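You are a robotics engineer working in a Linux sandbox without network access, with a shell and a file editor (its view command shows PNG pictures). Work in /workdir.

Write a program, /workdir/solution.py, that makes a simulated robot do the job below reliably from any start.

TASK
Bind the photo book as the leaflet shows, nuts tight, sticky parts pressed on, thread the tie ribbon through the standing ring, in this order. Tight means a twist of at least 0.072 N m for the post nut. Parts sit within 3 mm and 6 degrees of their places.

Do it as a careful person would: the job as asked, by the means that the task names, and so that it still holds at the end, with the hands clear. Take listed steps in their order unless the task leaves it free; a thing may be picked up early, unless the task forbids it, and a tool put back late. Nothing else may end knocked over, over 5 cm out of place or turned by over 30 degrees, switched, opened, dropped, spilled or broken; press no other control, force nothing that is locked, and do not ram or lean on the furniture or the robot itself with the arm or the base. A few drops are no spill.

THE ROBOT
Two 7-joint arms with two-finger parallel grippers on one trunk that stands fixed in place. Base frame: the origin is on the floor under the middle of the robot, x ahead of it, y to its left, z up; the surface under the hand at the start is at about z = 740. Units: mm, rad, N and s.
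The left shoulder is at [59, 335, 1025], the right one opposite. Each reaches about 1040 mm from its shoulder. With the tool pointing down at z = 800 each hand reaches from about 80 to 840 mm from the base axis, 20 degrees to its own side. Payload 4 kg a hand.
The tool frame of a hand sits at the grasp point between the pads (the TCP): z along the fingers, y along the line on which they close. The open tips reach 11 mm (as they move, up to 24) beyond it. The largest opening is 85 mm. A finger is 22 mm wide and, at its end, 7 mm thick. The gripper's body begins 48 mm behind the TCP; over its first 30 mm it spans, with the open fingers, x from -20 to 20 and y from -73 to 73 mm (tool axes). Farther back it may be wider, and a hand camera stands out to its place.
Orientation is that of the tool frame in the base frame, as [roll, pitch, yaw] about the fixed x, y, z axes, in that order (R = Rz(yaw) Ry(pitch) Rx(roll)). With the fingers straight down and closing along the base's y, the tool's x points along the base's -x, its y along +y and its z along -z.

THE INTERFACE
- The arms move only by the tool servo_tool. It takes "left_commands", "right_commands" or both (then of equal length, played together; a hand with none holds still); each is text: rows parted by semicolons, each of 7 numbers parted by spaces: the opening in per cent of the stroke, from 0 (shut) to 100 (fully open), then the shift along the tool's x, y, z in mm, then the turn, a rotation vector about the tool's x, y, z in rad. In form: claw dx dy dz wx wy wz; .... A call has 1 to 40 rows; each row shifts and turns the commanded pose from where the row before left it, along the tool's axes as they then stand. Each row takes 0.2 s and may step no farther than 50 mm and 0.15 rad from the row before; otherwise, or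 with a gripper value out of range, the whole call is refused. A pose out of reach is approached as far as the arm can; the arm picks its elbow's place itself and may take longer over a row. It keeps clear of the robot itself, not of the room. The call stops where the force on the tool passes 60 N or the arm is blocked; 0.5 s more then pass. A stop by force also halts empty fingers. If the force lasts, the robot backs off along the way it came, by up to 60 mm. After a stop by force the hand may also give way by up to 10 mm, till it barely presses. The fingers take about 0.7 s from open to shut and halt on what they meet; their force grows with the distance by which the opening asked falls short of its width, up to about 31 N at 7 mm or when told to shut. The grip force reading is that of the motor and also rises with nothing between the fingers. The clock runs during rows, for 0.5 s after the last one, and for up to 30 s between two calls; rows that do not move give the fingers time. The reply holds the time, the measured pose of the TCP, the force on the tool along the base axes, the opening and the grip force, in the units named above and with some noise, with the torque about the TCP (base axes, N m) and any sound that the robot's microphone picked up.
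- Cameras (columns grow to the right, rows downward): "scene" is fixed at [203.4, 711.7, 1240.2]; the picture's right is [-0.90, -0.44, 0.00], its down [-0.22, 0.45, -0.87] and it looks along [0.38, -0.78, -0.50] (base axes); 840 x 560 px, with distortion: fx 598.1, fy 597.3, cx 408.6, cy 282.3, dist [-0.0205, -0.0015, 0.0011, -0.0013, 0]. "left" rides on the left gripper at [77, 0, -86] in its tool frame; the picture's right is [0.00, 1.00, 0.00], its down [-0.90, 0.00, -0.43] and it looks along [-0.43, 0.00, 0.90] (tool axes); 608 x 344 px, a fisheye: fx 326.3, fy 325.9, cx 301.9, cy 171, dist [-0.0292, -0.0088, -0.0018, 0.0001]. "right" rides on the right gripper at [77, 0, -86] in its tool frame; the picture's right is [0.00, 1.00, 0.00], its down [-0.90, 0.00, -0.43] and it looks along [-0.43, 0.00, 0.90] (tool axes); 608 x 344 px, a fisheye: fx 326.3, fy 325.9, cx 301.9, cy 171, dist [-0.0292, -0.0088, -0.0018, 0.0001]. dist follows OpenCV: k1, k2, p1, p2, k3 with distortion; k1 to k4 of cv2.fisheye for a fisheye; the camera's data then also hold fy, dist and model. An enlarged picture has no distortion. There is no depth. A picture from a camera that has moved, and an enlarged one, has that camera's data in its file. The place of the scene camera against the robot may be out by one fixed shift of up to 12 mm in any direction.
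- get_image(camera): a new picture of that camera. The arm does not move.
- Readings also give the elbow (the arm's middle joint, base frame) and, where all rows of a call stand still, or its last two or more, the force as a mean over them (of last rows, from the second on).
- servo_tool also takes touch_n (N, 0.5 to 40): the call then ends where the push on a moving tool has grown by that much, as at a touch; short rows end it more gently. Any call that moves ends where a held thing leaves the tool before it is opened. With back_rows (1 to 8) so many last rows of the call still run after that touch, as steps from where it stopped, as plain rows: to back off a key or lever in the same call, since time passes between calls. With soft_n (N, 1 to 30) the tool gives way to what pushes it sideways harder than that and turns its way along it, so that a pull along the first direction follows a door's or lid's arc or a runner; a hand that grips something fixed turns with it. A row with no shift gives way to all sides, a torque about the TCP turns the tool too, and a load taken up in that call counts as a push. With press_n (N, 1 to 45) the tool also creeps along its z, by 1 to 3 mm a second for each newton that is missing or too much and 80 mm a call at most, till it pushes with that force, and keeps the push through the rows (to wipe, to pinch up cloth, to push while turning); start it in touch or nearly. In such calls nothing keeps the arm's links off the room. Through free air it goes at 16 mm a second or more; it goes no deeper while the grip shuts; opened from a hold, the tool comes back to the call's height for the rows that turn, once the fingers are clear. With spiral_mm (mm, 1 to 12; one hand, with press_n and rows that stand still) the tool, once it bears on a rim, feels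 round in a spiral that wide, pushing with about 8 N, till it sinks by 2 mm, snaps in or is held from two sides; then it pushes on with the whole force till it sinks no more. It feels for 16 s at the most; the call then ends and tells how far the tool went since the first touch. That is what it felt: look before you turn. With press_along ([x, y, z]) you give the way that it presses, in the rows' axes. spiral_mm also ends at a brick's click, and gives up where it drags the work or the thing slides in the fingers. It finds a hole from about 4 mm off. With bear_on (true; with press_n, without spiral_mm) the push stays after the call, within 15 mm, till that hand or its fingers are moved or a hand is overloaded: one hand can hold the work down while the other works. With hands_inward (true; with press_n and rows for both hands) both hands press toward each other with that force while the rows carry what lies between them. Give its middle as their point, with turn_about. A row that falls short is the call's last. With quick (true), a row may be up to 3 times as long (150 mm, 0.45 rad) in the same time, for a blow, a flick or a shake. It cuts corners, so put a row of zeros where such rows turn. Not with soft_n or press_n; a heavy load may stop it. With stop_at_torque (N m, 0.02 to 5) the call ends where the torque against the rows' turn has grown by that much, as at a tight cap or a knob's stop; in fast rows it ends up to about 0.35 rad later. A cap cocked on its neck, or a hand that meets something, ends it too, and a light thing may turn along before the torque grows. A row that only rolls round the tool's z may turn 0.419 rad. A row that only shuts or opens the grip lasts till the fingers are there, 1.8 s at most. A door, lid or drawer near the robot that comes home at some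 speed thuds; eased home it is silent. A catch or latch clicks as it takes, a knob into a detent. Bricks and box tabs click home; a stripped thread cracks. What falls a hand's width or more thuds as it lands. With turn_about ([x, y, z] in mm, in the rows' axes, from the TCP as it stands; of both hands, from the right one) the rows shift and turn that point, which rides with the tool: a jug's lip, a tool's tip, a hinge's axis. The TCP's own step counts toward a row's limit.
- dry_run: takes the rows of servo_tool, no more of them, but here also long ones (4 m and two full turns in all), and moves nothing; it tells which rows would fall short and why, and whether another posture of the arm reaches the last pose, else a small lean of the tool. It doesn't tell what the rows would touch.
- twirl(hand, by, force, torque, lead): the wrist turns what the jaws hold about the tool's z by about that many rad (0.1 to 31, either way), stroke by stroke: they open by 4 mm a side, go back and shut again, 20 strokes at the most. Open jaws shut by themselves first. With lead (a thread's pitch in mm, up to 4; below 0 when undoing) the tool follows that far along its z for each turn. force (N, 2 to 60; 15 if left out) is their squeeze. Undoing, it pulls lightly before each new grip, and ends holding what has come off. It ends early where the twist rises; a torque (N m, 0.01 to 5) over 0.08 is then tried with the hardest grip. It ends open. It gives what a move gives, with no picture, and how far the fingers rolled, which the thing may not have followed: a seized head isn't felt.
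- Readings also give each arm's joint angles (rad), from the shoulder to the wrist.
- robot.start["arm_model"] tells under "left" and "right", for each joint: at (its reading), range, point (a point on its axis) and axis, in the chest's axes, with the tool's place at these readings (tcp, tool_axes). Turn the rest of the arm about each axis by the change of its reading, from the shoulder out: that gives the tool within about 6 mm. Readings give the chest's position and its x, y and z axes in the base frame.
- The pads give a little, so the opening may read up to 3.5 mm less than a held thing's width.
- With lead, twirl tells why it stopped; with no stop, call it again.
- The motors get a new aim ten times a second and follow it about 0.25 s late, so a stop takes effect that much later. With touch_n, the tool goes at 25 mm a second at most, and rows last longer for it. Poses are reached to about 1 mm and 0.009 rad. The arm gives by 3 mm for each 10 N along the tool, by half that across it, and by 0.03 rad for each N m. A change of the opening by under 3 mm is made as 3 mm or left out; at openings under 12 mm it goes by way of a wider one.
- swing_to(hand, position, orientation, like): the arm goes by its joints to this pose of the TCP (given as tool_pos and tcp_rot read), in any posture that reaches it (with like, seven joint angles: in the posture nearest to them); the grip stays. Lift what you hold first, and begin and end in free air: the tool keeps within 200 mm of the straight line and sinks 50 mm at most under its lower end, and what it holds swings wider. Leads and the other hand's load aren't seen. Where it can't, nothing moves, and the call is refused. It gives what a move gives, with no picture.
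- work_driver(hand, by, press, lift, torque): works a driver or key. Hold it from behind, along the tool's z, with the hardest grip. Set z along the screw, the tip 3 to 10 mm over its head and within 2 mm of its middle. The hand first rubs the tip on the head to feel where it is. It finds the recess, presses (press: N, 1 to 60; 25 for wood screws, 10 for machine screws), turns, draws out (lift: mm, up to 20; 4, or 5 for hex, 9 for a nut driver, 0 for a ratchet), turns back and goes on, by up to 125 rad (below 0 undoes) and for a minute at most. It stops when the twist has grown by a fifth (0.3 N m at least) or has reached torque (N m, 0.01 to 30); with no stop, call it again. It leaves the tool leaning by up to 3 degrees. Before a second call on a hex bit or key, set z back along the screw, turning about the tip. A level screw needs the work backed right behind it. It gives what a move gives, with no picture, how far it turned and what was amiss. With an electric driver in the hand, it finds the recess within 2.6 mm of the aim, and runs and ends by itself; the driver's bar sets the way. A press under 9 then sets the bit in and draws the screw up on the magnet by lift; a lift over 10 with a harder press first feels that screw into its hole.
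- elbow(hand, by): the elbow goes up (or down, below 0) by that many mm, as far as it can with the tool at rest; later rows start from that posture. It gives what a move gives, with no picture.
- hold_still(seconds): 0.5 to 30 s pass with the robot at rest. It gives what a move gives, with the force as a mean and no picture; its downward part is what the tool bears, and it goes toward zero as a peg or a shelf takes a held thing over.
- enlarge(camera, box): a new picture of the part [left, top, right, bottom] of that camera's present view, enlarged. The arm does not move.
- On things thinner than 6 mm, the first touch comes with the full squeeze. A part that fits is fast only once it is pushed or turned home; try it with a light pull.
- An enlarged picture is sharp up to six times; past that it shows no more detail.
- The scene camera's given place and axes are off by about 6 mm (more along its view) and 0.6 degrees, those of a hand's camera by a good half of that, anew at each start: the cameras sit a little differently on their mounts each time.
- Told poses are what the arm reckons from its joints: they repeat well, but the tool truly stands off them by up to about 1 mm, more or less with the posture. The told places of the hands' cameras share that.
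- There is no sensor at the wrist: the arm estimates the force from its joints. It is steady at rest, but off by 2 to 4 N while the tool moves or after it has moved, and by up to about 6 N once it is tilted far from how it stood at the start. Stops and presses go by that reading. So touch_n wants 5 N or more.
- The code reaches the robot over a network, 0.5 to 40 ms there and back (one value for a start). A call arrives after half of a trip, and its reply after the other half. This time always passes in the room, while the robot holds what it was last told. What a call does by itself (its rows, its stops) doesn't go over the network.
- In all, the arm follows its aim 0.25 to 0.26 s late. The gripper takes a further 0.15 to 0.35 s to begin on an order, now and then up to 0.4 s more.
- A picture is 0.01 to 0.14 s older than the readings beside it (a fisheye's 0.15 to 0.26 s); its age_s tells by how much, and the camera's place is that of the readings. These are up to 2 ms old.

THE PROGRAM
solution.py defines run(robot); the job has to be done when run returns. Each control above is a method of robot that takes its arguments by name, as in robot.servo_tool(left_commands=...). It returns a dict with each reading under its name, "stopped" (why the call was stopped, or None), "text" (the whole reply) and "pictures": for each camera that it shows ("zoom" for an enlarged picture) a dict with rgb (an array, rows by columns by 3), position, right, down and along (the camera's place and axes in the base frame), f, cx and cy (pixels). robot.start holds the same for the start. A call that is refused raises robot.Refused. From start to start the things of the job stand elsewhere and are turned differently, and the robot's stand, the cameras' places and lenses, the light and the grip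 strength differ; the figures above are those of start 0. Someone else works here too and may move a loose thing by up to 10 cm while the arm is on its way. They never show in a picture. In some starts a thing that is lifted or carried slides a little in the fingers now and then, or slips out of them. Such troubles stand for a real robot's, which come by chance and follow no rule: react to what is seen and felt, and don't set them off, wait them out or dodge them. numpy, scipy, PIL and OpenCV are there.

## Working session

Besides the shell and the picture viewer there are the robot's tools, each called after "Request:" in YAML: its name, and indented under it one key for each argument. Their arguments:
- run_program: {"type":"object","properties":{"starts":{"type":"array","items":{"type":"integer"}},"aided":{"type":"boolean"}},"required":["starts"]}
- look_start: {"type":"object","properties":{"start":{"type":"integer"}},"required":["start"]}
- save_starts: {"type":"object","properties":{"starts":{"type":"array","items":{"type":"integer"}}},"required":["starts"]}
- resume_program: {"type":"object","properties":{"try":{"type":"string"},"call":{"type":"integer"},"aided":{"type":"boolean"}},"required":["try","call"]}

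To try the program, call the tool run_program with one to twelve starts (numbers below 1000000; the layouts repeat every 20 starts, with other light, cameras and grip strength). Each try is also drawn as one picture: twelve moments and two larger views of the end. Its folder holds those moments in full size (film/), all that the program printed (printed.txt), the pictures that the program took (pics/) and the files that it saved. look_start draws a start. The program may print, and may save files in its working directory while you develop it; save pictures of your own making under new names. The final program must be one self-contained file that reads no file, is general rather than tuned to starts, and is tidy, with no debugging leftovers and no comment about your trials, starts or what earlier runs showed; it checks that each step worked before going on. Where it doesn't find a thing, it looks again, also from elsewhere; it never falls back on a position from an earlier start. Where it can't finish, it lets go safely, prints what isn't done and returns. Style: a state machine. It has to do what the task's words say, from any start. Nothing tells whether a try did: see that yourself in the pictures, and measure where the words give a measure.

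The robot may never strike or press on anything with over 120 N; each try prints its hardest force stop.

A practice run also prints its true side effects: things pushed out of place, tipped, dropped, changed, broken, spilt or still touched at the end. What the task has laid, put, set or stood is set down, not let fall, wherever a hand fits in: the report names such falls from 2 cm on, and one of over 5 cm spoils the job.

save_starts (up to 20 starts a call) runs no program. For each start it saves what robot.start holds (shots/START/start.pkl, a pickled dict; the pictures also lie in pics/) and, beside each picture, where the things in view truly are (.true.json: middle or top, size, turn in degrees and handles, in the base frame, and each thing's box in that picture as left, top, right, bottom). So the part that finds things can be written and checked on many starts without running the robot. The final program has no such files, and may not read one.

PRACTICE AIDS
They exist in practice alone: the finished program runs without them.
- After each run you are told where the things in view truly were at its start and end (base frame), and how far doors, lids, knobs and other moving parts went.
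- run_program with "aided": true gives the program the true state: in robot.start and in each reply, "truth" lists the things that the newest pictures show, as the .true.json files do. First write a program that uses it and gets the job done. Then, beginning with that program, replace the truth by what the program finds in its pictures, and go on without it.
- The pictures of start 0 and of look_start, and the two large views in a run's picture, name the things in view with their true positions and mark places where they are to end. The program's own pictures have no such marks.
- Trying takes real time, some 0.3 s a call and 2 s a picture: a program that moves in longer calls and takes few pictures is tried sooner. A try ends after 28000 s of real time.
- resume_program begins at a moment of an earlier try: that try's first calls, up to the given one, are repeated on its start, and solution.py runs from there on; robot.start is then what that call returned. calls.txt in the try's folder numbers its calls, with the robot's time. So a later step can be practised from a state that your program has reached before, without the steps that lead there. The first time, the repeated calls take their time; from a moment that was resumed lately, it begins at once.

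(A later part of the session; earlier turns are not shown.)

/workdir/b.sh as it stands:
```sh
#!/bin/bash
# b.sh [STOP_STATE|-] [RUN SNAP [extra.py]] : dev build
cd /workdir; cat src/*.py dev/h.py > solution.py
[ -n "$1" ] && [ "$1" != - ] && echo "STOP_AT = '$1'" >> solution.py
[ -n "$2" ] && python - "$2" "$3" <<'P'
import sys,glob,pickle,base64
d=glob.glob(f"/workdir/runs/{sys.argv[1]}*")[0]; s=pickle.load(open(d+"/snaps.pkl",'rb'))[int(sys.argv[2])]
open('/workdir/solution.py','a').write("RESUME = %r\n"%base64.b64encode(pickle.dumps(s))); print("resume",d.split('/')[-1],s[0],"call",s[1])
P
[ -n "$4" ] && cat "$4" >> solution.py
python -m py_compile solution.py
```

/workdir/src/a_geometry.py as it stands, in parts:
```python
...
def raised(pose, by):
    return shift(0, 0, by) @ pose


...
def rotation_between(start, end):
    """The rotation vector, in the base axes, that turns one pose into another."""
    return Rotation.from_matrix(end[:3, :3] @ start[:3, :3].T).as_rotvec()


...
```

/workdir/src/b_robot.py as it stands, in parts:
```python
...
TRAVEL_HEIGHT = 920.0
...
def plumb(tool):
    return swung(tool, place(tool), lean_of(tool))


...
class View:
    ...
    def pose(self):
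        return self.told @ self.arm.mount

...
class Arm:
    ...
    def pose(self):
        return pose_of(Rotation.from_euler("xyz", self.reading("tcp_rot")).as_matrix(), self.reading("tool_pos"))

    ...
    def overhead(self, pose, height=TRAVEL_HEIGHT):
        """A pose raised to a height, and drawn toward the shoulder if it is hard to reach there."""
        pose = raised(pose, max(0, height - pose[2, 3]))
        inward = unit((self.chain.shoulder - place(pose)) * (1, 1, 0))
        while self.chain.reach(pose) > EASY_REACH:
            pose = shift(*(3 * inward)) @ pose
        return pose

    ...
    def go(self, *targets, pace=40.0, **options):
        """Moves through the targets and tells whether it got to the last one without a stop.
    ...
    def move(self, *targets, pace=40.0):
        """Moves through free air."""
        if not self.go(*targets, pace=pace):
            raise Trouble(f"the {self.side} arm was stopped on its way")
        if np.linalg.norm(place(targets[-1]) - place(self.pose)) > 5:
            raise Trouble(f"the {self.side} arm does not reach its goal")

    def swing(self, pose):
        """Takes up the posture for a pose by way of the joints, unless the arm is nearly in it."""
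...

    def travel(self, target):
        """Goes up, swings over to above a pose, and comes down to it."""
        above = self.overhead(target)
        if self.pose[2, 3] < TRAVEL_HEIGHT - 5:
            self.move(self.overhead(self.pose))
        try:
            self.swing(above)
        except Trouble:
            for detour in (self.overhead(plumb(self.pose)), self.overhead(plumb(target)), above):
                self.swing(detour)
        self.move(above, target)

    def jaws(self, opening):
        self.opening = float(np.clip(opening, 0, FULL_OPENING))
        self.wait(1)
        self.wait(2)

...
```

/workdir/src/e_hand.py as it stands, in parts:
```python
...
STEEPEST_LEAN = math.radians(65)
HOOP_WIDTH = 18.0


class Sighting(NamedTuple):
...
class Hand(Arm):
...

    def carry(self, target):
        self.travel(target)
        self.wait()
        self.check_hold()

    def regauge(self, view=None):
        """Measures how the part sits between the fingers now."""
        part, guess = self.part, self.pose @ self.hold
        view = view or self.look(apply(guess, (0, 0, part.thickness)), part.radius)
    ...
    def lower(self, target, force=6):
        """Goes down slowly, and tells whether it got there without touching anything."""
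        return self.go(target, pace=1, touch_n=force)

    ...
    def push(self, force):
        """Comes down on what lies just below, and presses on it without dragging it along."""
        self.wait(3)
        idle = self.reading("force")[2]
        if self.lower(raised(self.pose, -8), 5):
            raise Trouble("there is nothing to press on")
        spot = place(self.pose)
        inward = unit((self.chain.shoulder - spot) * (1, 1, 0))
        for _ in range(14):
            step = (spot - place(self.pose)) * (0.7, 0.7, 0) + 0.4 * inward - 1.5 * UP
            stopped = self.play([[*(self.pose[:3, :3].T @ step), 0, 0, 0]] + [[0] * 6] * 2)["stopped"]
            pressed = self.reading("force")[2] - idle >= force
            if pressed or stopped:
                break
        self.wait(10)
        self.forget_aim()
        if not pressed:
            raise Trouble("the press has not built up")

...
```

```bash
cd /workdir; cut -c1-170 runs/040_start5/out.txt | head -150
```

```text
== 0 PARK_NUT call 213 t 406.2 pic 0 laid 0 fail 0
    body [1, 2, 3] measure_nut/inspect 0.97 [ 467.  -487.   747.7] rpy [89.1 -1.7  7.3] tilt 89 0.5s
    jaws right t 475.9 [ 468.4 -499.6  766.3] F [-0.6, 1.1, 0.0] w 14.9 g 23.7
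    STOP play/go/lower/set_down touch [553.7, -189.0, 774.4] [-1.5, -1.1, 2.5]
    jaws right t 499.7 [ 553.8 -188.9  774.4] F [-1.5, -0.9, 1.6] w 24.8 g 0.2
    body [5, 6, 7] measure_nut/inspect 0.97 [ 554.3 -177.9  752.6] rpy [   4.6    0.4 -154.5] tilt 5 0.4s
    body [5, 6, 7] measure_nut/inspect 0.97 [ 554.3 -177.8  752.6] rpy [   4.     0.7 -155.1] tilt 4 0.3s
== 1 GREEN_TAG call 267 t 528.8 pic 8 laid 0 fail 0
    fit [8] measure_jig/green_tag 0.97 [634.8 -94.1 789.8] rpy [  0.    0.  -89.6] | moved [-0.2  0.  -0.2] rpy [0. 0. 0.]
    fit [10] measure_flat/inspect 1.00 [ 551.9 -436.9  754.6] rpy [  0.   -0.  -89.6] | moved [-0.3  0.2  0.6] rpy [ 0.  -0.  -0.2]
    fit [11] confirm/take 0.94 [ 552.1 -436.5  754.6] rpy [ -0.   -0.  -89.6] | moved [-0.4  0.2 -0. ] rpy [-0. -0. -0.]
    jaws right t 560.9 [ 551.5 -464.8  774.6] F [0.7, 0.5, 1.1] w 39.9 g 20.9
    fit [12] regauge/green_tag 0.85 [ 634.9 -140.7  804.7] rpy [ -0.1   0.1 -89.9] | moved [ 0.2 -0.3 -0.4] rpy [-0.1  0.1 -0.3]
    jaws right t 579.6 [ 634.8 -167.2  809.5] F [1.0, 0.5, 0.3] w 46.5 g 0.0
    fit [13] measure_laid/check_laid 1.00 [ 634.9 -139.4  789.2] rpy [  0.1  -1.8 -89.7] | moved [-0.2 -0.3  0.5] rpy [ 0.1 -1.8 -0.2]
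    off [-0.2 -0.3  0.5] rpy [ 0.1 -1.8 -0.2]
== 2 BACK_COVER call 309 t 586.9 pic 14 laid 0 fail 0
    body [14, 15, 16] measure_cover/inspect 0.93 [524.3 -59.9 751.9] rpy [ 0.4 -0.1 90.2] tilt 0 0.2s
    fit [14, 15, 16] measure_cover/inspect 0.96 [524.4 -59.8 752.3] rpy [ 0.7 -0.  90.2] | moved [ 0.1 -0.1  0.4] rpy [0.3 0.1 0. ]
    fit [17] confirm/take 0.96 [524.9 -60.  752.3] rpy [ -0.7   0.  -89.8] | moved [ 0.1  0.5 -0. ] rpy [ 0.  0. -0.]
    jaws right t 626.0 [524.8 -16.4 790.7] F [0.5, 0.7, 0.5] w 42.2 g 41.9
    fit [18] regauge/back_cover 0.84 [635.3 -93.  810.2] rpy [  0.4   0.3 -89.3] | moved [-0.2 -0.2 -0.3] rpy [ 0.1  0.2 -0. ]
    jaws right t 641.6 [634.4 -51.3 830.9] F [-1.0, 1.6, -0.2] w 54.1 g 0.0
    fit [19] measure_laid/check_laid 0.95 [634.5 -94.3 790.7] rpy [ -0.1  -0.  -89.4] | moved [ 0.2 -0.3  0.7] rpy [-0.1 -0.   0.1]
    off [ 0.2 -0.3  0.7] rpy [-0.1 -0.   0.1]
== 3 PRESS_COVER call 351 t 657.7 pic 20 laid 0 fail 0
    push right t 669.4 [ 635.5 -124.   816.9] F [0.9, -1.0, 3.6] w 0.0 g 32.6
While pressing the back cover on the green tag: there is nothing to press on.
    jaws right t 671.8 [ 635.1 -123.8  817.2] F [-0.2, 0.0, 4.9] w 7.9 g 0.1
== 4 PRESS_COVER call 362 t 673.5 pic 20 laid 0 fail 1
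    push right t 682.7 [ 635.7 -124.1  816.7] F [-1.7, 0.2, 2.2] w 0.0 g 32.5
While pressing the back cover on the green tag: there is nothing to press on.
    jaws right t 684.8 [ 636.  -123.8  817.1] F [-0.7, -0.5, 4.0] w 7.9 g 0.1
== 5 PRESS_COVER call 372 t 686.6 pic 20 laid 0 fail 2
    STOP play/go/lower/push touch [635.6, -124.3, 816.8] [-0.9, 0.3, 0.9]
    push right t 713.1 [ 635.4 -124.2  816.2] F [-4.7, -2.4, 26.8] w 0.0 g 32.5
    fit [20] measure_laid/book 0.96 [634.7 -94.6 790.7] rpy [  0.1  -0.1 -89.5] | moved [-0.5 -0.1  0.7] rpy [ 0.1 -0.1  0.1]
    fit [21] measure_laid/book 0.97 [634.6 -94.  790.1] rpy [ -0.2   0.  -89.4] | moved [-0.1 -0.2  0.1] rpy [-0.2  0.   0.1]
== 6 SHEET call 406 t 743.9 pic 22 laid 0 fail 0
    fit [23] measure_flat/inspect 0.99 [539.8  82.6 753.8] rpy [ -0.   0. -91.] | moved [ 0.  -0.   0.2] rpy [-0.  0.  0.]
    fit [24] confirm/take 1.00 [540.2  82.5 753.8] rpy [ -0.    0.  -91.1] | moved [0.1 0.4 0. ] rpy [ 0.  0. -0.]
    jaws left t 765.4 [541.1 122.8 771.4] F [-0.1, 0.8, 0.5] w 58.4 g 25.3
    fit [25] regauge/onto_posts 0.97 [ 635. -122.  835.] rpy [ -0.   -0.1 -89.4] | moved [ 0.3 -0.4  0.1] rpy [-0.  0. -0.]
    fit [25] measure_posts/onto_posts 0.83 [634.4 -94.  790.1] rpy [ -0.   -0.  -89.5] | moved [ 0.1 -0.2 -0. ] rpy [-0.  -0.  -0.1]
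    jaws left t 784.3 [635.3 -53.4 819.7] F [1.6, -2.9, 1.5] w 66.3 g 0.0
    fit [26] measure_laid/check_laid 0.90 [635.1 -93.8 793.4] rpy [ -0.2   0.2 -89.7] | moved [-0.3 -0.3  0.2] rpy [-0.2  0.2 -0.2]
    off [-0.3  0.7  0.2] rpy [-0.2  0.2 -0.2]
== 7 SHEET call 443 t 791.2 pic 27 laid 1 fail 0
    fit [28] measure_flat/inspect 1.00 [ 635.1 -253.9  754.8] rpy [ -0.   -0.  -89.6] | moved [ 0.  -0.   0.4] rpy [-0. -0.  0.]
    fit [29] confirm/take 0.96 [ 635.2 -253.7  754.8] rpy [ -0.   -0.  -89.4] | moved [-0.2  0.1 -0. ] rpy [-0.  -0.   0.1]
    jaws right t 830.6 [ 635.2 -253.4  772.3] F [1.3, 1.1, 0.2] w 58.1 g 25.6
    fit [30] regauge/onto_posts 0.98 [634.2 -79.3 832.8] rpy [ -0.1  -0.6 -89.3] | moved [ 0.3  0.4 -1.3] rpy [-0.3 -0.4  0.1]
    fit [30] measure_posts/onto_posts 0.85 [635.5 -94.7 790.7] rpy [ -0.   -0.  -89.2] | moved [ 0.1  0.4 -0. ] rpy [-0.  -0.   0.3]
    jaws right t 847.5 [634.2 -49.9 821.3] F [0.2, -0.3, 0.2] w 66.3 g 0.1
    fit [31] measure_laid/check_laid 0.89 [635.1 -50.7 795.8] rpy [ -0.   -0.1 -89.6] | moved [0.1 0.3 0.1] rpy [-0.  -0.1 -0.4]
    off [0.1 0.3 0.1] rpy [-0.  -0.1 -0.4]
== 8 SHEET call 480 t 854.5 pic 32 laid 2 fail 0
    fit [33] measure_flat/inspect 1.00 [621.8 213.2 754. ] rpy [ -0.    0.  -88.1] | moved [-0.1 -0.  -0.1] rpy [-0.  0.  0.]
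    fit [34] confirm/take 0.98 [621.9 213.3 754. ] rpy [  0.   -0.  -88.1] | moved [-0.   0.1 -0. ] rpy [ 0. -0.  0.]
    jaws left t 891.2 [621.5 253.5 770.9] F [0.0, -0.7, 0.6] w 58.1 g 25.4
    fit [35] regauge/onto_posts 0.97 [ 635.1 -121.8  834.4] rpy [  0.1   0.1 -89.5] | moved [ 0.   0.4 -0. ] rpy [ 0.1 -0.  -0.1]
    fit [35] measure_posts/onto_posts 0.83 [634.5 -94.  790.1] rpy [ -0.   -0.  -89.6] | moved [-0.   0.1 -0. ] rpy [-0.  -0.  -0.1]
    jaws left t 909.6 [634.5 -54.2 819.6] F [-0.5, -0.7, 0.1] w 66.3 g 0.0
    fit [36] measure_laid/check_laid 0.93 [634.6 -94.4 798.1] rpy [ -0.2   0.1 -89.6] | moved [ 0.4  0.1 -0. ] rpy [-0.2  0.1 -0.1]
    off [ 0.4  0.1 -0. ] rpy [-0.2  0.1 -0.1]
== 9 SHEET call 518 t 916.5 pic 37 laid 3 fail 0
    fit [38] measure_flat/inspect 1.00 [ 635.  -301.9  754.4] rpy [ -0.   -0.  -89.6] | moved [ 0.  -0.   0.4] rpy [-0. -0.  0.]
    fit [39] confirm/take 0.99 [ 635.3 -301.8  754.4] rpy [ -0.   -0.  -89.5] | moved [-0.1  0.2 -0. ] rpy [-0.  -0.   0.1]
    jaws right t 955.6 [ 635.3 -301.9  772. ] F [-1.2, 1.4, 0.8] w 58.1 g 25.2
    fit [40] regauge/onto_posts 0.98 [636.2 -79.5 834.3] rpy [  0.3  -0.7 -89.1] | moved [ 0.8  0.6 -0.6] rpy [ 0.3 -0.6 -0.1]
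    fit [40] measure_posts/onto_posts 0.93 [635.7 -94.5 790.7] rpy [ -0.  -0. -89.] | moved [ 0.3  0.3 -0. ] rpy [-0.  -0.   0.2]
    jaws right t 973.2 [634.6 -49.3 821.8] F [1.1, 0.3, 0.1] w 66.3 g 0.2
    fit [41] measure_laid/check_laid 0.89 [634.6 -49.3 800.7] rpy [ -0.1  -0.  -89.3] | moved [-0.2  0.6 -0. ] rpy [-0.1 -0.  -0.3]
    off [-1.2 -0.4 -0. ] rpy [-0.1 -0.  -0.3]
== 10 SHEET call 556 t 980.2 pic 42 laid 4 fail 0
    fit [43] measure_flat/inspect 0.98 [456.7  82.1 754. ] rpy [ -0.    0.  -87.1] | moved [ 0.  -0.   0.3] rpy [-0.  0.  0.]
    fit [44] confirm/take 1.00 [457.  82. 754.] rpy [  0.    0.  -87.1] | moved [0.1 0.3 0. ] rpy [ 0.  0. -0.]
    jaws left t 1019.2 [455.4 121.7 771.2] F [-1.9, 0.4, 1.8] w 58.4 g 24.9
    fit [45] regauge/onto_posts 0.95 [ 634.9 -121.4  832.8] rpy [  0.4   1.9 -89.6] | moved [-0.3  0.3 -1.6] rpy [0.2 1.8 0.2]
    fit [45] measure_posts/onto_posts 0.83 [634.5 -93.8 790.1] rpy [  0.   -0.  -89.4] | moved [ 0.2 -0.  -0. ] rpy [ 0.  -0.   0.1]
    jaws left t 1039.1 [633.9 -54.1 824. ] F [-1.6, -1.6, 1.9] w 66.3 g 0.1
    fit [46] measure_laid/check_laid 0.91 [634.1 -94.2 803.2] rpy [  0.    0.3 -89.1] | moved [ 0.3 -0.4  0. ] rpy [0.  0.3 0.3]
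    off [ 0.3 -0.4  0. ] rpy [0.  0.3 0.3]
== 11 SHEET call 595 t 1046.0 pic 47 laid 5 fail 0
    fit [48] measure_flat/inspect 1.00 [ 635.1 -349.9  754.3] rpy [ -0.   -0.  -89.5] | moved [ 0.  -0.   0.4] rpy [-0. -0.  0.]
    fit [49] confirm/take 0.98 [ 635.4 -349.9  754.3] rpy [ -0.   -0.  -89.5] | moved [-0.1  0.3 -0. ] rpy [-0. -0.  0.]
    jaws right t 1085.2 [ 635.1 -350.6  771.8] F [0.9, 0.5, 1.2] w 58.1 g 24.9
    fit [50] regauge/onto_posts 0.99 [635.7 -79.7 834.1] rpy [  0.7  -0.4 -89.3] | moved [ 0.4  0.4 -0.4] rpy [ 0.5 -0.5 -0.2]
    fit [50] measure_posts/onto_posts 0.91 [635.6 -94.3 790.7] rpy [ -0.   -0.  -88.8] | moved [ 0.2  0.3 -0. ] rpy [-0.  -0.   0.2]
    jaws right t 1102.7 [634.5 -50.6 826.4] F [0.0, 0.4, 0.1] w 66.3 g 0.0
    fit [51] measure_laid/check_laid 0.85 [634.8 -50.4 805.5] rpy [ -0.   -0.1 -89. ] | moved [ 0.1  0.  -0.1] rpy [-0.  -0.1 -0.2]
    off [ 0.1  0.  -0.1] rpy [-0.  -0.1 -0.2]
== 12 SHEET call 633 t 1109.8 pic 52 laid 6 fail 0
    fit [53] measure_flat/inspect 0.99 [622.9  83.4 753.9] rpy [ -0.   0. -90.] | moved [-0.  -0.  -0.2] rpy [-0.  0.  0.]
    fit [54] confirm/take 1.00 [623.3  83.1 753.9] rpy [ -0.    0.  -90.1] | moved [0.3 0.4 0. ] rpy [-0.  0. -0.]
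    jaws left t 1146.3 [624.4 122.8 771. ] F [0.2, -3.3, 0.8] w 58.4 g 25.4
    fit [55] regauge/onto_posts 0.98 [ 635.4 -121.9  834.4] rpy [  0.3  -0.2 -89.8] | moved [0.3 0.7 0. ] rpy [ 0.1 -0.1 -0.3]
    fit [55] measure_posts/onto_posts 0.86 [634.7 -93.8 790.1] rpy [  0.   -0.  -89.3] | moved [-0.   0.2 -0. ] rpy [ 0.  -0.   0.1]
    jaws left t 1163.8 [634.6 -53.4 828. ] F [0.7, -0.6, 1.7] w 66.3 g 0.1
    fit [56] measure_laid/check_laid 0.97 [634.6 -93.5 808.1] rpy [ -0.2   0.4 -89.2] | moved [-0.3 -0.1 -0. ] rpy [-0.2  0.4  0.1]
    off [-0.3 -0.1 -0. ] rpy [-0.2  0.4  0.1]
== 13 SHEET call 671 t 1170.8 pic 57 laid 7 fail 0
    fit [58] measure_flat/inspect 1.00 [ 635.1 -397.8  754.6] rpy [ -0.   -0.  -89.5] | moved [ 0.  -0.   0.4] rpy [-0. -0. -0.]
    fit [59] confirm/take 0.96 [ 635.6 -397.6  754.6] rpy [ -0.   -0.  -89.5] | moved [-0.2  0.6 -0. ] rpy [-0.  -0.   0.1]
    jaws right t 1210.2 [ 635.  -397.7  772. ] F [-0.2, 0.3, 1.0] w 58.1 g 25.2
    fit [60] regauge/onto_posts 0.91 [634.5 -78.7 832.4] rpy [ -0.2  -0.1 -88.5] | moved [ 0.  -0.6 -2.4] rpy [-0.1 -0.1  0. ]
    fit [60] measure_posts/onto_posts 0.88 [635.5 -94.2 790.7] rpy [ -0.   -0.  -88.8] | moved [-0.1  0.2 -0. ] rpy [-0. -0.  0.]
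    jaws right t 1227.7 [634.5 -50.2 833.7] F [-0.8, 1.1, 0.5] w 66.3 g 0.0
    fit [61] measure_laid/check_laid 0.92 [634.4 -50.2 810.8] rpy [ -0.4  -0.  -88.9] | moved [-0.  -0.1  0.1] rpy [-0.4 -0.  -0.1]
    off [-0.  -0.1  0.1] rpy [-0.4 -0.  -0.1]
== 14 SHEET call 709 t 1234.8 pic 62 laid 8 fail 0
    fit [63] measure_flat/inspect 0.99 [455.9 212.2 754. ] rpy [ -0.    0.  -88.1] | moved [ 0.  -0.   0.2] rpy [-0.  0.  0.]
    fit [64] confirm/take 1.00 [455.9 211.8 754. ] rpy [ -0.    0.  -88.1] | moved [0.3 0.  0. ] rpy [-0.  0.  0.]
    jaws left t 1273.4 [454.6 251.6 770.3] F [-0.8, -0.7, 1.8] w 58.1 g 25.5
    fit [65] regauge/onto_posts 0.92 [ 635.2 -121.7  834. ] rpy [  0.2  -0.2 -89.3] | moved [-0.2  0.1 -0.2] rpy [ 0.1 -0.3  0.1]
    fit [65] measure_posts/onto_posts 0.92 [634.8 -93.7 790.1] rpy [  0.   -0.  -89.3] | moved [-0.1  0.1 -0. ] rpy [ 0. -0. -0.]
    jaws left t 1292.8 [634.9 -53.8 832.7] F [-0.1, -2.2, 1.9] w 66.3 g 0.0
    fit [66] measure_laid/check_laid 0.94 [634.9 -93.8 812.8] rpy [ -0.1   0.1 -89.1] | moved [ 0.   0.  -0.3] rpy [-0.1  0.1  0.3]
    off [ 0.   0.  -0.3] rpy [-0.1  0.1  0.3]
== 15 SHEET call 748 t 1299.8 pic 67 laid 9 fail 0
    fit [68] measure_flat/inspect 1.00 [ 635.4 -445.8  754.8] rpy [ -0.   -0.  -89.5] | moved [ 0.  -0.   0.4] rpy [-0. -0.  0.]
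    fit [69] confirm/take 0.96 [ 635.5 -445.6  754.8] rpy [ -0.   -0.  -89.5] | moved [-0.2  0.  -0. ] rpy [-0.  -0.   0.1]
    jaws right t 1341.4 [ 635.3 -446.   771.7] F [0.5, -0.2, 0.0] w 58.4 g 25.7
    STOP play/go/move/travel stopped in row 4 (right hand): the held thing left the tool; the commanded pose is now the measured one [635.3, -446.6, 920.2] [-0.1, 1.2, 0.
While stacking the pages, the spacers and the front cover: the right arm was stopped on its way.
    jaws right t 1346.2 [ 635.4 -446.6  920.5] F [-0.7, 0.7, -0.6] w 59.7 g 0.0
== 16 SHEET call 772 t 1347.9 pic 70 laid 9 fail 1
    fit [71] measure_flat/inspect 0.81 [ 658.3 -446.1  751.7] rpy [ -0.    0.  -89.1] | moved [ 0.1 -0.1  1.4] rpy [-0.  0.  0.]
    fit [72] confirm/take 0.69 [ 658.5 -446.1  751.7] rpy [ -0.    0.  -81.5] | moved [-0.   0.2 -0. ] rpy [-0.   0.   7.7]
    jaws right t 1368.8 [ 658.2 -447.4  771.6] F [-2.5, -0.3, 6.2] w 54.1 g 2.1
While stacking the pages, the spacers and the front cover: the jaws have not closed on the spacer.
    jaws right t 1371.3 [ 658.  -447.5  771.8] F [-0.7, 1.6, 1.1] w 62.4 g 0.1
== 17 SHEET call 791 t 1373.0 pic 73 laid 9 fail 2
    fit [74] measure_flat/inspect 0.78 [ 666.2 -444.6  751. ] rpy [ -0.   -0.  -88.7] | moved [ 0.1 -0.1  0.9] rpy [-0.  -0.   0.1]
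    fit [75] confirm/take 0.74 [ 666.7 -445.1  751. ] rpy [ -0.    0.  -81.1] | moved [ 0.5  0.4 -0. ] rpy [-0.   0.   7.6]
    STOP play/go/take/sheet touch [670.4, -445.1, 798.8] [-0.3, 0.0, 2.2]
While stacking the pages, the spacers and the front cover: the fingers meet something beside the spacer.
    jaws right t 1393.0 [ 670.4 -445.2  798.1] F [-0.5, 1.3, 1.0] w 80.5 g 0.0
== 18 SHEET call 809 t 1394.7 pic 76 laid 9 fail 3
    fit [77] measure_flat/inspect 0.80 [ 666.  -444.5  751. ] rpy [ -0.   -0.  -88.7] | moved [ 0.1 -0.1  0.9] rpy [-0.  -0.   0.1]
    fit [78] confirm/take 0.74 [ 666.6 -445.2  751. ] rpy [ -0.    0.  -80.9] | moved [ 0.7  0.6 -0. ] rpy [-0.   0.   7.8]
    jaws right t 1416.0 [ 668.4 -445.5  773.7] F [-1.3, 0.1, 7.9] w 53.5 g 1.9
While stacking the pages, the spacers and the front cover: the jaws have not closed on the spacer.
    jaws right t 1418.5 [ 668.1 -445.3  773.9] F [-2.7, 0.4, 0.3] w 61.7 g 0.1
== 19 SHEET call 829 t 1420.4 pic 79 laid 9 fail 4
    fit [80] measure_flat/inspect 0.80 [ 671.4 -443.7  751.1] rpy [ -0.   -0.  -87.8] | moved [ 0.1 -0.1  0.9] rpy [-0.  -0.   0.1]
    fit [81] confirm/take 0.76 [ 672.  -444.1  751.1] rpy [ -0.    0.  -80.1] | moved [ 0.4  0.6 -0. ] rpy [-0.   0.   7.7]
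    STOP play/go/take/sheet touch [673.0, -444.3, 798.2] [0.1, 0.0, -0.2]
While stacking the pages, the spacers and the front cover: the fingers meet something beside the spacer.
    jaws right t 1440.1 [ 672.1 -444.4  798.4] F [0.9, 0.9, 0.3] w 80.5 g 0.0
```

```bash
cd /workdir; python dev/vm.py 040 4 400 68 69 70 71 72 73 75 81 && echo ok; cat runs/040_start5/printed.txt | head; ls runs/040_start5 runs/040_start5/film; grep -i -A12 "feed" shots/5/pics/*scene*.true.json | head -40
```

```text
ok
runs/040_start5:
calls.txt
film
film.png
log.pkl
out.txt
pics
printed.txt
snaps.pkl
solution.py

runs/040_start5/film:
00_185s.png
01_218s.png
02_278s.png
03_327s.png
04_394s.png
05_501s.png
06_588s.png
07_735s.png
08_869s.png
09_1017s.png
10_1256s.png
11_1459s.png
```

View /workdir/tmp/a.png

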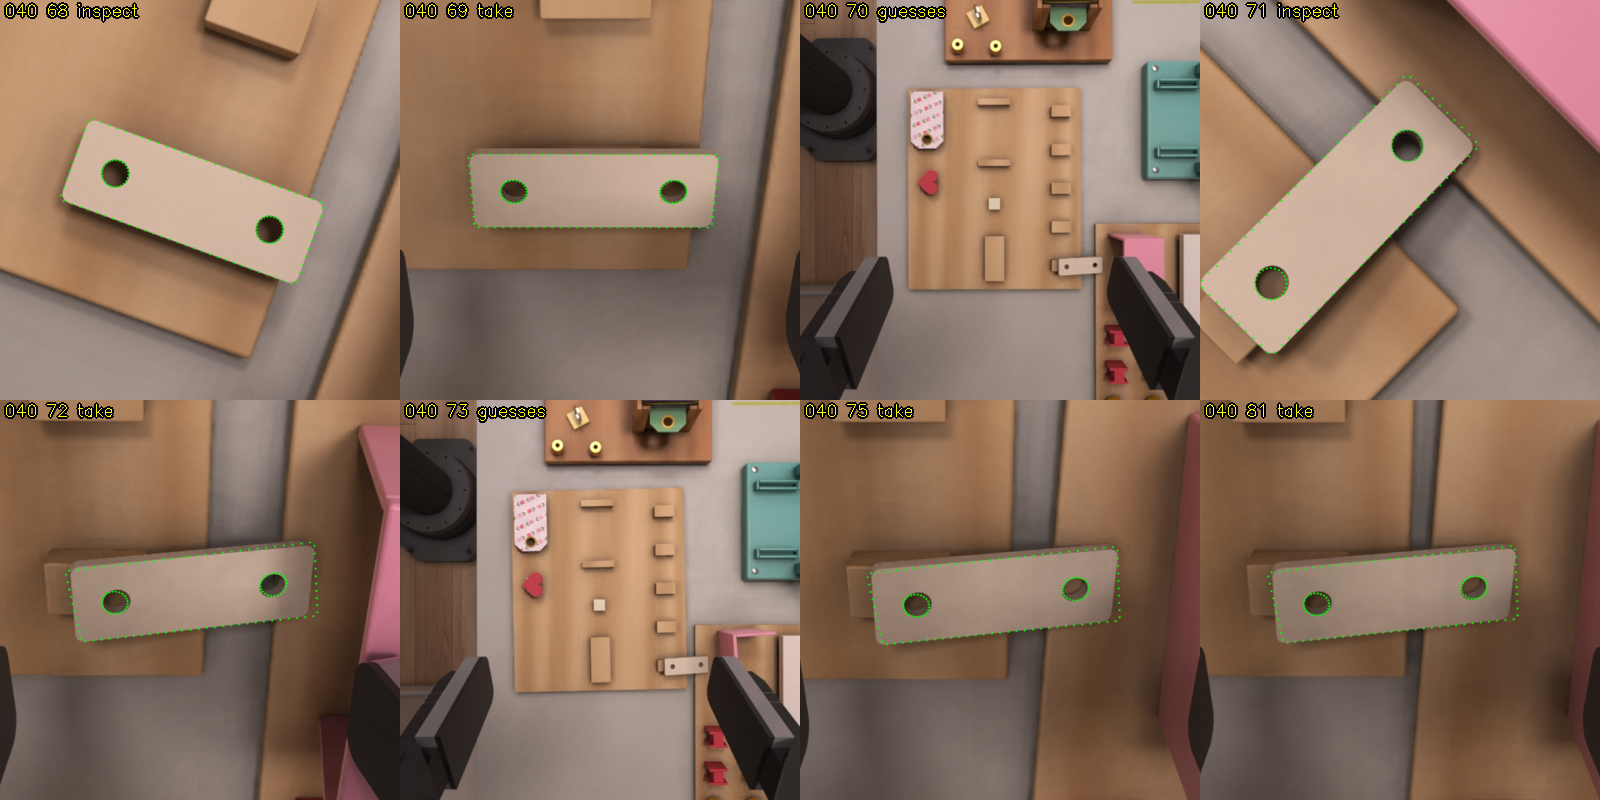

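```bash
cd /workdir
python - <<'P'
s=open('src/b_robot.py').read()
old=s[s.index("    def travel(self, target):"):s.index("    def jaws(self, opening):")]
new='''    def travel(self, target, height=TRAVEL_HEIGHT):
        """Goes up, swings over to above a pose, and comes down to it."""
        above = self.overhead(target, height)
        if self.pose[2, 3] < height - 5:
            self.move(self.overhead(self.pose, height))
        try:
            self.swing(above)
        except Trouble:
            for detour in (self.overhead(plumb(self.pose)), self.overhead(plumb(target)), above):
                self.swing(detour)
        self.move(above, target)

'''
s=s.replace(old,new)
open('src/b_robot.py','w').write(s)
s=open('src/e_hand.py').read()
s=s.replace('''    def carry(self, target):
        self.travel(target)
''','''    def carry(self, target):
        """Takes the held part to a tool pose, no higher than it has to go."""
        height = max(self.pose[2, 3], target[2, 3])
        if np.linalg.norm(rotation_between(self.pose, target)) < 0.6:
            self.move(self.overhead(self.pose, height), self.overhead(target, height), target)
        else:
            self.travel(target, height + SWING_SAG)
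''').replace("HOOP_WIDTH = 18.0\n","HOOP_WIDTH = 18.0\nSWING_SAG = 55.0\n").replace("if self.lower(raised(self.pose, -8), 5):","if self.lower(raised(self.pose, -14), 5):")
open('src/e_hand.py','w').write(s)
P
./b.sh - 040 15
```

```text
resume 040_start5 SHEET call 748
```

Request:
resume_program:
  try: "040_start5"
  call: 748

```text
start 5: the program ran to its end; ended at 1570 s after 190 calls; force stops 0; side effects: none; picture: runs/041_start5/film.png
truly, at the start (base frame, mm): green cover tag middle [552.0, -437.0, 755.0], turned -90.0 degrees; back cover middle [552.0, -282.0, 773.0], turned -90.0 degrees; blue photo page middle [540.0, 82.0, 756.0], turned -92.0 degrees; spacer strip middle [635.0, -254.0, 755.0], turned -90.0 degrees; yellow photo page middle [622.0, 213.0, 756.0], turned -89.0 degrees; spacer strip middle [635.0, -302.0, 755.0], turned -90.0 degrees; purple photo page middle [457.0, 82.0, 756.0], turned -88.0 degrees; spacer strip middle [635.0, -350.0, 755.0], turned -90.0 degrees; orange photo page middle [623.0, 83.0, 756.0], turned -91.0 degrees; spacer strip middle [635.0, -398.0, 755.0], turned -90.0 degrees; teal photo page middle [456.0, 212.0, 756.0], turned -89.0 degrees; spacer strip middle [635.0, -446.0, 755.0], turned -90.0 degrees; front cover middle [539.0, 212.0, 755.0], turned -90.0 degrees; white cover tag middle [469.0, -265.0, 755.0], turned -90.0 degrees; heart sticker middle [470.0, -342.0, 756.0], turned -90.0 degrees; standing ring middle [471.0, -311.0, 760.0], turned 2.0 degrees
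truly, at the end (base frame, mm): green cover tag middle [636.0, -140.0, 789.0], turned -90.0 degrees; back cover middle [635.0, -94.0, 809.0], turned -90.0 degrees; blue photo page middle [635.0, -95.0, 795.0], turned -90.0 degrees; spacer strip middle [635.0, -51.0, 796.0], turned -90.0 degrees; yellow photo page middle [635.0, -95.0, 800.0], turned -90.0 degrees; spacer strip middle [634.0, -49.0, 801.0], turned -89.0 degrees; purple photo page middle [456.0, 82.0, 756.0], turned -86.0 degrees; spacer strip middle [634.0, -51.0, 804.0], turned -89.0 degrees; orange photo page middle [635.0, -94.0, 807.0], turned -90.0 degrees; spacer strip middle [635.0, -50.0, 809.0], turned -90.0 degrees; teal photo page middle [635.0, -95.0, 812.0], turned -90.0 degrees; spacer strip middle [634.0, -50.0, 814.0], turned -88.0 degrees; front cover middle [635.0, -94.0, 816.0], turned -90.0 degrees; white cover tag middle [469.0, -265.0, 755.0], turned -90.0 degrees; heart sticker middle [470.0, -342.0, 756.0], turned -90.0 degrees; standing ring middle [532.0, -137.0, 762.0], turned 119.0 degrees
```

```bash
cd /workdir; cut -c1-170 runs/041_start5/out.txt | head -120
```

```text
== 0 SHEET call 748 t 1299.9 pic 0 laid 9 fail 0
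    fit [1] measure_flat/inspect 1.00 [ 635.5 -445.8  754.3] rpy [ -0.   -0.  -89.5] | moved [ 0.  -0.   0.4] rpy [-0. -0.  0.]
    fit [2] confirm/take 0.98 [ 635.5 -445.7  754.3] rpy [ -0.   -0.  -89.5] | moved [-0.1 -0.  -0. ] rpy [-0.  -0.   0.1]
    jaws right t 1340.5 [ 635.5 -445.4  772.2] F [-0.4, 0.9, 0.4] w 58.1 g 25.2
    fit [3] regauge/onto_posts 0.97 [637.  -78.5 835. ] rpy [  0.3  -0.4 -89.2] | moved [ 0.6  0.4 -0.5] rpy [ 0.3 -0.5 -0.1]
    fit [3] measure_posts/onto_posts 0.90 [635.6 -94.6 790.7] rpy [ -0.   -0.  -88.7] | moved [-0.   0.1 -0. ] rpy [-0. -0.  0.]
    jaws right t 1356.3 [634.2 -49.5 837.5] F [-0.8, -0.3, 0.0] w 66.3 g 0.1
    fit [4] measure_laid/check_laid 0.92 [634.  -49.8 813.8] rpy [ -0.3   0.  -87.9] | moved [ 0.2  0.4 -1.9] rpy [-0.3  0.   0.8]
    off [-0.8 -0.6 -1.9] rpy [-0.3  0.   0.8]
== 1 SHEET call 784 t 1365.2 pic 5 laid 10 fail 0
    fit [6] measure_flat/inspect 0.96 [538.8 212.6 753.8] rpy [ -0.   0. -89.] | moved [-0. -0.  0.] rpy [-0.  0. -0.]
    fit [7] confirm/take 0.96 [539.2 212.6 753.8] rpy [ -0.    0.  -89.1] | moved [0.  0.4 0. ] rpy [ 0.  0. -0.]
    jaws left t 1401.7 [538.5 252.2 771.6] F [-1.8, -0.1, 1.3] w 58.4 g 24.7
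    fit [8] regauge/onto_posts 0.94 [ 635.3 -120.9  835. ] rpy [ -0.   -0.1 -89.1] | moved [-0.1 -0.2  0.1] rpy [-0.  -0.1  0. ]
    fit [8] measure_posts/onto_posts 0.99 [634.5 -94.  790.1] rpy [  0.   -0.  -89.3] | moved [-0.1  0.1 -0. ] rpy [ 0.  -0.   0.1]
    jaws left t 1416.8 [634.4 -54.2 839.4] F [-0.2, -0.4, 1.3] w 66.3 g 0.0
    fit [9] measure_laid/check_laid 0.91 [634.8 -93.8 814.3] rpy [ -0.3   1.9 -89.3] | moved [-0.2  0.3 -3.8] rpy [-0.3  1.9 -0. ]
    off [-0.2  0.3 -3.8] rpy [-0.3  1.9 -0. ]
While stacking the pages, the spacers and the front cover: the front cover does not lie right.
    jaws left t 1425.9 [634.6 -61.1 909.9] F [-1.1, -0.4, 1.0] w 85.1 g 0.0
== 2 SHEET call 823 t 1427.6 pic 10 laid 10 fail 1
While stacking the pages, the spacers and the front cover: the front cover is not to be seen.
    jaws left t 1461.8 [ 563.3  -50.6 1015.1] F [-0.3, -1.0, 1.1] w 85.1 g 0.1
== 3 SHEET call 854 t 1463.5 pic 17 laid 10 fail 2
While stacking the pages, the spacers and the front cover: the front cover is not to be seen.
    jaws left t 1495.0 [ 564.   -51.3 1016.1] F [-2.3, -1.7, 0.7] w 85.1 g 0.1
== 4 SHEET call 881 t 1496.8 pic 23 laid 10 fail 3
While stacking the pages, the spacers and the front cover: the front cover is not to be seen.
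    jaws left t 1528.0 [ 563.5  -51.5 1015.1] F [0.0, -1.4, 0.3] w 85.1 g 0.1
== 5 SHEET call 908 t 1529.7 pic 29 laid 10 fail 4
While stacking the pages, the spacers and the front cover: the front cover is not to be seen.
    jaws left t 1560.9 [ 563.8  -51.5 1015.4] F [-1.0, -0.9, -0.4] w 85.1 g 0.0
END GIVEN_UP
```

```bash
cd /workdir; cat > dev/sum.sh <<'E'
#!/bin/bash
# sum.sh RUN : troubles and the end of each try
for d in $(ls -d /workdir/runs/$1_* | sort -V); do echo "# $(basename $d)"; awk '/^==/{s=$2" "$3" pic "$9} /^While/{sub(/^While [^:]*: /,""); print "  ["s"] "$0} /left the tool|SOUND|SHORT/{print "  ["s"] "substr($0,5,110)} /^END|Error/{print "  "$0" (last "s")"}' $d/out.txt | cut -c1-170 | uniq; done
E
chmod +x dev/sum.sh; ./b.sh -
```

```text
(no output)
```

Request:
run_program:
  starts: [1,3,4,7]

```text
start 1: the program ran to its end; ended at 2555 s after 1235 calls; force stops 0; side effects: none; picture: runs/042_start1/film.png
truly, at the start (base frame, mm): green cover tag middle [436.0, -399.0, 755.0], turned -89.0 degrees; back cover middle [389.0, -205.0, 774.0], turned -174.0 degrees; blue photo page middle [470.0, 166.0, 756.0], turned -91.0 degrees; spacer strip middle [515.0, -214.0, 755.0], turned -89.0 degrees; yellow photo page middle [550.0, 298.0, 756.0], turned -88.0 degrees; spacer strip middle [516.0, -262.0, 755.0], turned -89.0 degrees; purple photo page middle [387.0, 164.0, 756.0], turned -87.0 degrees; spacer strip middle [517.0, -310.0, 755.0], turned -89.0 degrees; orange photo page middle [553.0, 168.0, 756.0], turned -90.0 degrees; spacer strip middle [518.0, -358.0, 755.0], turned -89.0 degrees; teal photo page middle [384.0, 294.0, 756.0], turned -88.0 degrees; spacer strip middle [519.0, -406.0, 755.0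], turned -89.0 degrees; front cover middle [467.0, 296.0, 755.0], turned -89.0 degrees; white cover tag middle [349.0, -229.0, 755.0], turned -89.0 degrees; heart sticker middle [352.0, -306.0, 756.0], turned -89.0 degrees; standing ring middle [468.0, -274.0, 759.0], turned 125.0 degrees
truly, at the end (base frame, mm): green cover tag middle [535.0, -90.0, 789.0], turned -89.0 degrees; back cover middle [535.0, -44.0, 809.0], turned -90.0 degrees; blue photo page middle [535.0, -44.0, 795.0], turned -90.0 degrees; spacer strip middle [535.0, 0.0, 796.0], turned -90.0 degrees; yellow photo page middle [536.0, -44.0, 800.0], turned -90.0 degrees; spacer strip middle [535.0, 0.0, 801.0], turned -90.0 degrees; purple photo page middle [536.0, -44.0, 805.0], turned -90.0 degrees; spacer strip middle [535.0, 0.0, 806.0], turned -89.0 degrees; orange photo page middle [536.0, -44.0, 810.0], turned -90.0 degrees; spacer strip middle [535.0, 0.0, 811.0], turned -90.0 degrees; teal photo page middle [535.0, -44.0, 815.0], turned -90.0 degrees; spacer strip middle [535.0, 0.0, 816.0], turned -90.0 degrees; front cover middle [535.0, -43.0, 819.0], turned -89.0 degrees; white cover tag middle [350.0, -229.0, 755.0], turned -89.0 degrees; heart sticker middle [352.0, -306.0, 756.0], turned -89.0 degrees; standing ring middle [432.0, -86.0, 762.0], turned 90.0 degrees

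start 3: the program ran to its end; ended at 2828 s after 1435 calls; force stops 0; side effects: none; picture: runs/042_start3/film.png
truly, at the start (base frame, mm): green cover tag middle [502.0, -287.0, 755.0], turned -90.0 degrees; back cover middle [467.0, -115.0, 774.0], turned -162.0 degrees; blue photo page middle [493.0, 242.0, 756.0], turned -93.0 degrees; spacer strip middle [585.0, -104.0, 755.0], turned -90.0 degrees; yellow photo page middle [578.0, 371.0, 756.0], turned -90.0 degrees; spacer strip middle [585.0, -152.0, 755.0], turned -90.0 degrees; purple photo page middle [410.0, 243.0, 756.0], turned -89.0 degrees; spacer strip middle [585.0, -200.0, 755.0], turned -90.0 degrees; orange photo page middle [576.0, 241.0, 756.0], turned -92.0 degrees; spacer strip middle [585.0, -248.0, 755.0], turned -90.0 degrees; teal photo page middle [412.0, 373.0, 756.0], turned -90.0 degrees; spacer strip middle [586.0, -295.0, 755.0], turned -94.0 degrees; front cover middle [495.0, 372.0, 755.0], turned -91.0 degrees; white cover tag middle [419.0, -115.0, 755.0], turned -90.0 degrees; heart sticker middle [420.0, -192.0, 756.0], turned -90.0 degrees; standing ring middle [556.0, -341.0, 750.0], turned -7.0 degrees
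truly, at the end (base frame, mm): green cover tag middle [585.0, 9.0, 789.0], turned -91.0 degrees; back cover middle [585.0, 55.0, 809.0], turned -90.0 degrees; blue photo page middle [585.0, 55.0, 795.0], turned -90.0 degrees; spacer strip middle [585.0, 99.0, 796.0], turned -90.0 degrees; yellow photo page middle [585.0, 56.0, 800.0], turned -90.0 degrees; spacer strip middle [584.0, 100.0, 801.0], turned -90.0 degrees; purple photo page middle [585.0, 56.0, 805.0], turned -90.0 degrees; spacer strip middle [585.0, 100.0, 806.0], turned -90.0 degrees; orange photo page middle [585.0, 55.0, 810.0], turned -90.0 degrees; spacer strip middle [584.0, 100.0, 811.0], turned -90.0 degrees; teal photo page middle [585.0, 56.0, 815.0], turned -90.0 degrees; spacer strip middle [584.0, 100.0, 816.0], turned -90.0 degrees; front cover middle [584.0, 56.0, 819.0], turned -90.0 degrees; white cover tag middle [420.0, -116.0, 755.0], turned -89.0 degrees; heart sticker middle [422.0, -193.0, 756.0], turned -89.0 degrees; standing ring middle [482.0, 13.0, 762.0], turned -90.0 degrees

start 4: the program ran to its end; ended at 713 s after 334 calls; force stops 0; side effects: none; picture: runs/042_start4/film.png
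truly, at the start (base frame, mm): green cover tag middle [492.0, -407.0, 755.0], turned -88.0 degrees; back cover middle [442.0, -248.0, 774.0], turned -63.0 degrees; blue photo page middle [488.0, 177.0, 756.0], turned -92.0 degrees; spacer strip middle [568.0, -221.0, 755.0], turned -88.0 degrees; yellow photo page middle [571.0, 308.0, 756.0], turned -89.0 degrees; spacer strip middle [570.0, -269.0, 755.0], turned -88.0 degrees; purple photo page middle [405.0, 177.0, 756.0], turned -88.0 degrees; spacer strip middle [572.0, -316.0, 755.0], turned -88.0 degrees; orange photo page middle [571.0, 178.0, 756.0], turned -91.0 degrees; spacer strip middle [574.0, -364.0, 755.0], turned -88.0 degrees; teal photo page middle [405.0, 307.0, 756.0], turned -89.0 degrees; spacer strip middle [576.0, -412.0, 755.0], turned -88.0 degrees; front cover middle [488.0, 307.0, 755.0], turned -90.0 degrees; white cover tag middle [403.0, -238.0, 755.0], turned -88.0 degrees; heart sticker middle [407.0, -315.0, 756.0], turned -88.0 degrees; standing ring middle [582.0, -343.0, 756.0], turned 171.0 degrees
truly, at the end (base frame, mm): green cover tag middle [492.0, -407.0, 755.0], turned -88.0 degrees; back cover middle [475.0, -9.0, 771.0], turned -90.0 degrees; blue photo page middle [488.0, 177.0, 756.0], turned -92.0 degrees; spacer strip middle [568.0, -221.0, 755.0], turned -88.0 degrees; yellow photo page middle [571.0, 308.0, 756.0], turned -89.0 degrees; spacer strip middle [570.0, -268.0, 755.0], turned -88.0 degrees; purple photo page middle [405.0, 177.0, 756.0], turned -88.0 degrees; spacer strip middle [572.0, -321.0, 755.0], turned -88.0 degrees; orange photo page middle [571.0, 178.0, 756.0], turned -91.0 degrees; spacer strip middle [498.0, -92.0, 756.0], turned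 10.0 degrees; teal photo page middle [405.0, 307.0, 756.0], turned -89.0 degrees; spacer strip middle [576.0, -412.0, 755.0], turned -88.0 degrees; front cover middle [488.0, 307.0, 755.0], turned -90.0 degrees; white cover tag middle [403.0, -238.0, 755.0], turned -88.0 degrees; heart sticker middle [407.0, -315.0, 756.0], turned -88.0 degrees; standing ring middle [483.0, -85.0, 762.0], turned -90.0 degrees

start 7: the program ran to its end; ended at 907 s after 477 calls; force stops 0; side effects: none; picture: runs/042_start7/film.png
truly, at the start (base frame, mm): green cover tag middle [497.0, -441.0, 755.0], turned -91.0 degrees; back cover middle [469.0, -268.0, 774.0], turned 102.0 degrees; blue photo page middle [509.0, 88.0, 756.0], turned -95.0 degrees; spacer strip middle [582.0, -259.0, 755.0], turned -83.0 degrees; yellow photo page middle [599.0, 214.0, 756.0], turned -92.0 degrees; spacer strip middle [581.0, -309.0, 755.0], turned -94.0 degrees; purple photo page middle [426.0, 93.0, 756.0], turned -91.0 degrees; spacer strip middle [581.0, -355.0, 755.0], turned -91.0 degrees; orange photo page middle [592.0, 84.0, 756.0], turned -94.0 degrees; spacer strip middle [580.0, -403.0, 755.0], turned -91.0 degrees; teal photo page middle [433.0, 222.0, 756.0], turned -92.0 degrees; spacer strip middle [580.0, -451.0, 755.0], turned -91.0 degrees; front cover middle [516.0, 218.0, 755.0], turned -93.0 degrees; white cover tag middle [416.0, -268.0, 755.0], turned -91.0 degrees; heart sticker middle [416.0, -345.0, 756.0], turned -91.0 degrees; standing ring middle [602.0, -277.0, 756.0], turned -175.0 degrees
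truly, at the end (base frame, mm): green cover tag middle [585.0, -142.0, 789.0], turned -88.0 degrees; back cover middle [476.0, -62.0, 771.0], turned -89.0 degrees; blue photo page middle [509.0, 88.0, 756.0], turned -95.0 degrees; spacer strip middle [584.0, -260.0, 755.0], turned -77.0 degrees; yellow photo page middle [599.0, 214.0, 756.0], turned -92.0 degrees; spacer strip middle [581.0, -309.0, 755.0], turned -94.0 degrees; purple photo page middle [426.0, 93.0, 756.0], turned -91.0 degrees; spacer strip middle [581.0, -355.0, 755.0], turned -91.0 degrees; orange photo page middle [592.0, 84.0, 756.0], turned -94.0 degrees; spacer strip middle [580.0, -403.0, 755.0], turned -91.0 degrees; teal photo page middle [433.0, 222.0, 756.0], turned -92.0 degrees; spacer strip middle [580.0, -451.0, 755.0], turned -91.0 degrees; front cover middle [516.0, 218.0, 755.0], turned -93.0 degrees; white cover tag middle [416.0, -268.0, 755.0], turned -91.0 degrees; heart sticker middle [416.0, -345.0, 756.0], turned -91.0 degrees; standing ring middle [484.0, -137.0, 762.0], turned 90.0 degrees
```

```bash
cd /workdir; dev/sum.sh 042
```

```text
# 042_start1
  [4 PARK_NUT pic 28] the fingers meet something beside the nut.
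  [5 PARK_NUT pic 33] the fingers meet something beside the nut.
  [7 PARK_NUT pic 46] the nut has moved.
  [26 SET_NUT pic 137] the right arm finds no place to look from.
  [27 SET_NUT pic 151] the right arm finds no place to look from.
  [28 SET_NUT pic 162] the right arm finds no place to look from.
  [29 SET_NUT pic 173] the right arm finds no place to look from.
  [30 SET_NUT pic 187] the right arm finds no place to look from.
  END GIVEN_UP (last 30 SET_NUT pic 187)
# 042_start3
  [4 PARK_NUT pic 28] the fingers meet something beside the nut.
  [5 PARK_NUT pic 33] the fingers meet something beside the nut.
  [7 PARK_NUT pic 46] the fingers meet something beside the nut.
  [26 SET_NUT pic 137] the nut is not to be seen.
  [27 SET_NUT pic 158] the nut is not to be seen.
  [28 SET_NUT pic 176] the nut is not to be seen.
  [29 SET_NUT pic 197] the nut is not to be seen.
  [30 SET_NUT pic 218] the nut is not to be seen.
  END GIVEN_UP (last 30 SET_NUT pic 218)
# 042_start4
  [3 PARK_RING pic 20] the standing ring does not stand.
  [4 PARK_RING pic 28] the right arm finds no place to look from.
  [5 PARK_RING pic 39] the right arm finds no place to look from.
  [6 PARK_RING pic 47] the right arm finds no place to look from.
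  [7 PARK_RING pic 55] the right arm finds no place to look from.
  END GIVEN_UP (last 7 PARK_RING pic 55)
# 042_start7
  [4 PARK_NUT pic 28] the nut has moved.
  [7 GREEN_TAG pic 49] the green tag does not lie right.
  [8 GREEN_TAG pic 55] the green tag is not to be seen.
  [9 GREEN_TAG pic 63] the green tag is not to be seen.
  [10 GREEN_TAG pic 71] the green tag is not to be seen.
  [11 GREEN_TAG pic 79] the green tag is not to be seen.
  END GIVEN_UP (last 11 GREEN_TAG pic 79)
```

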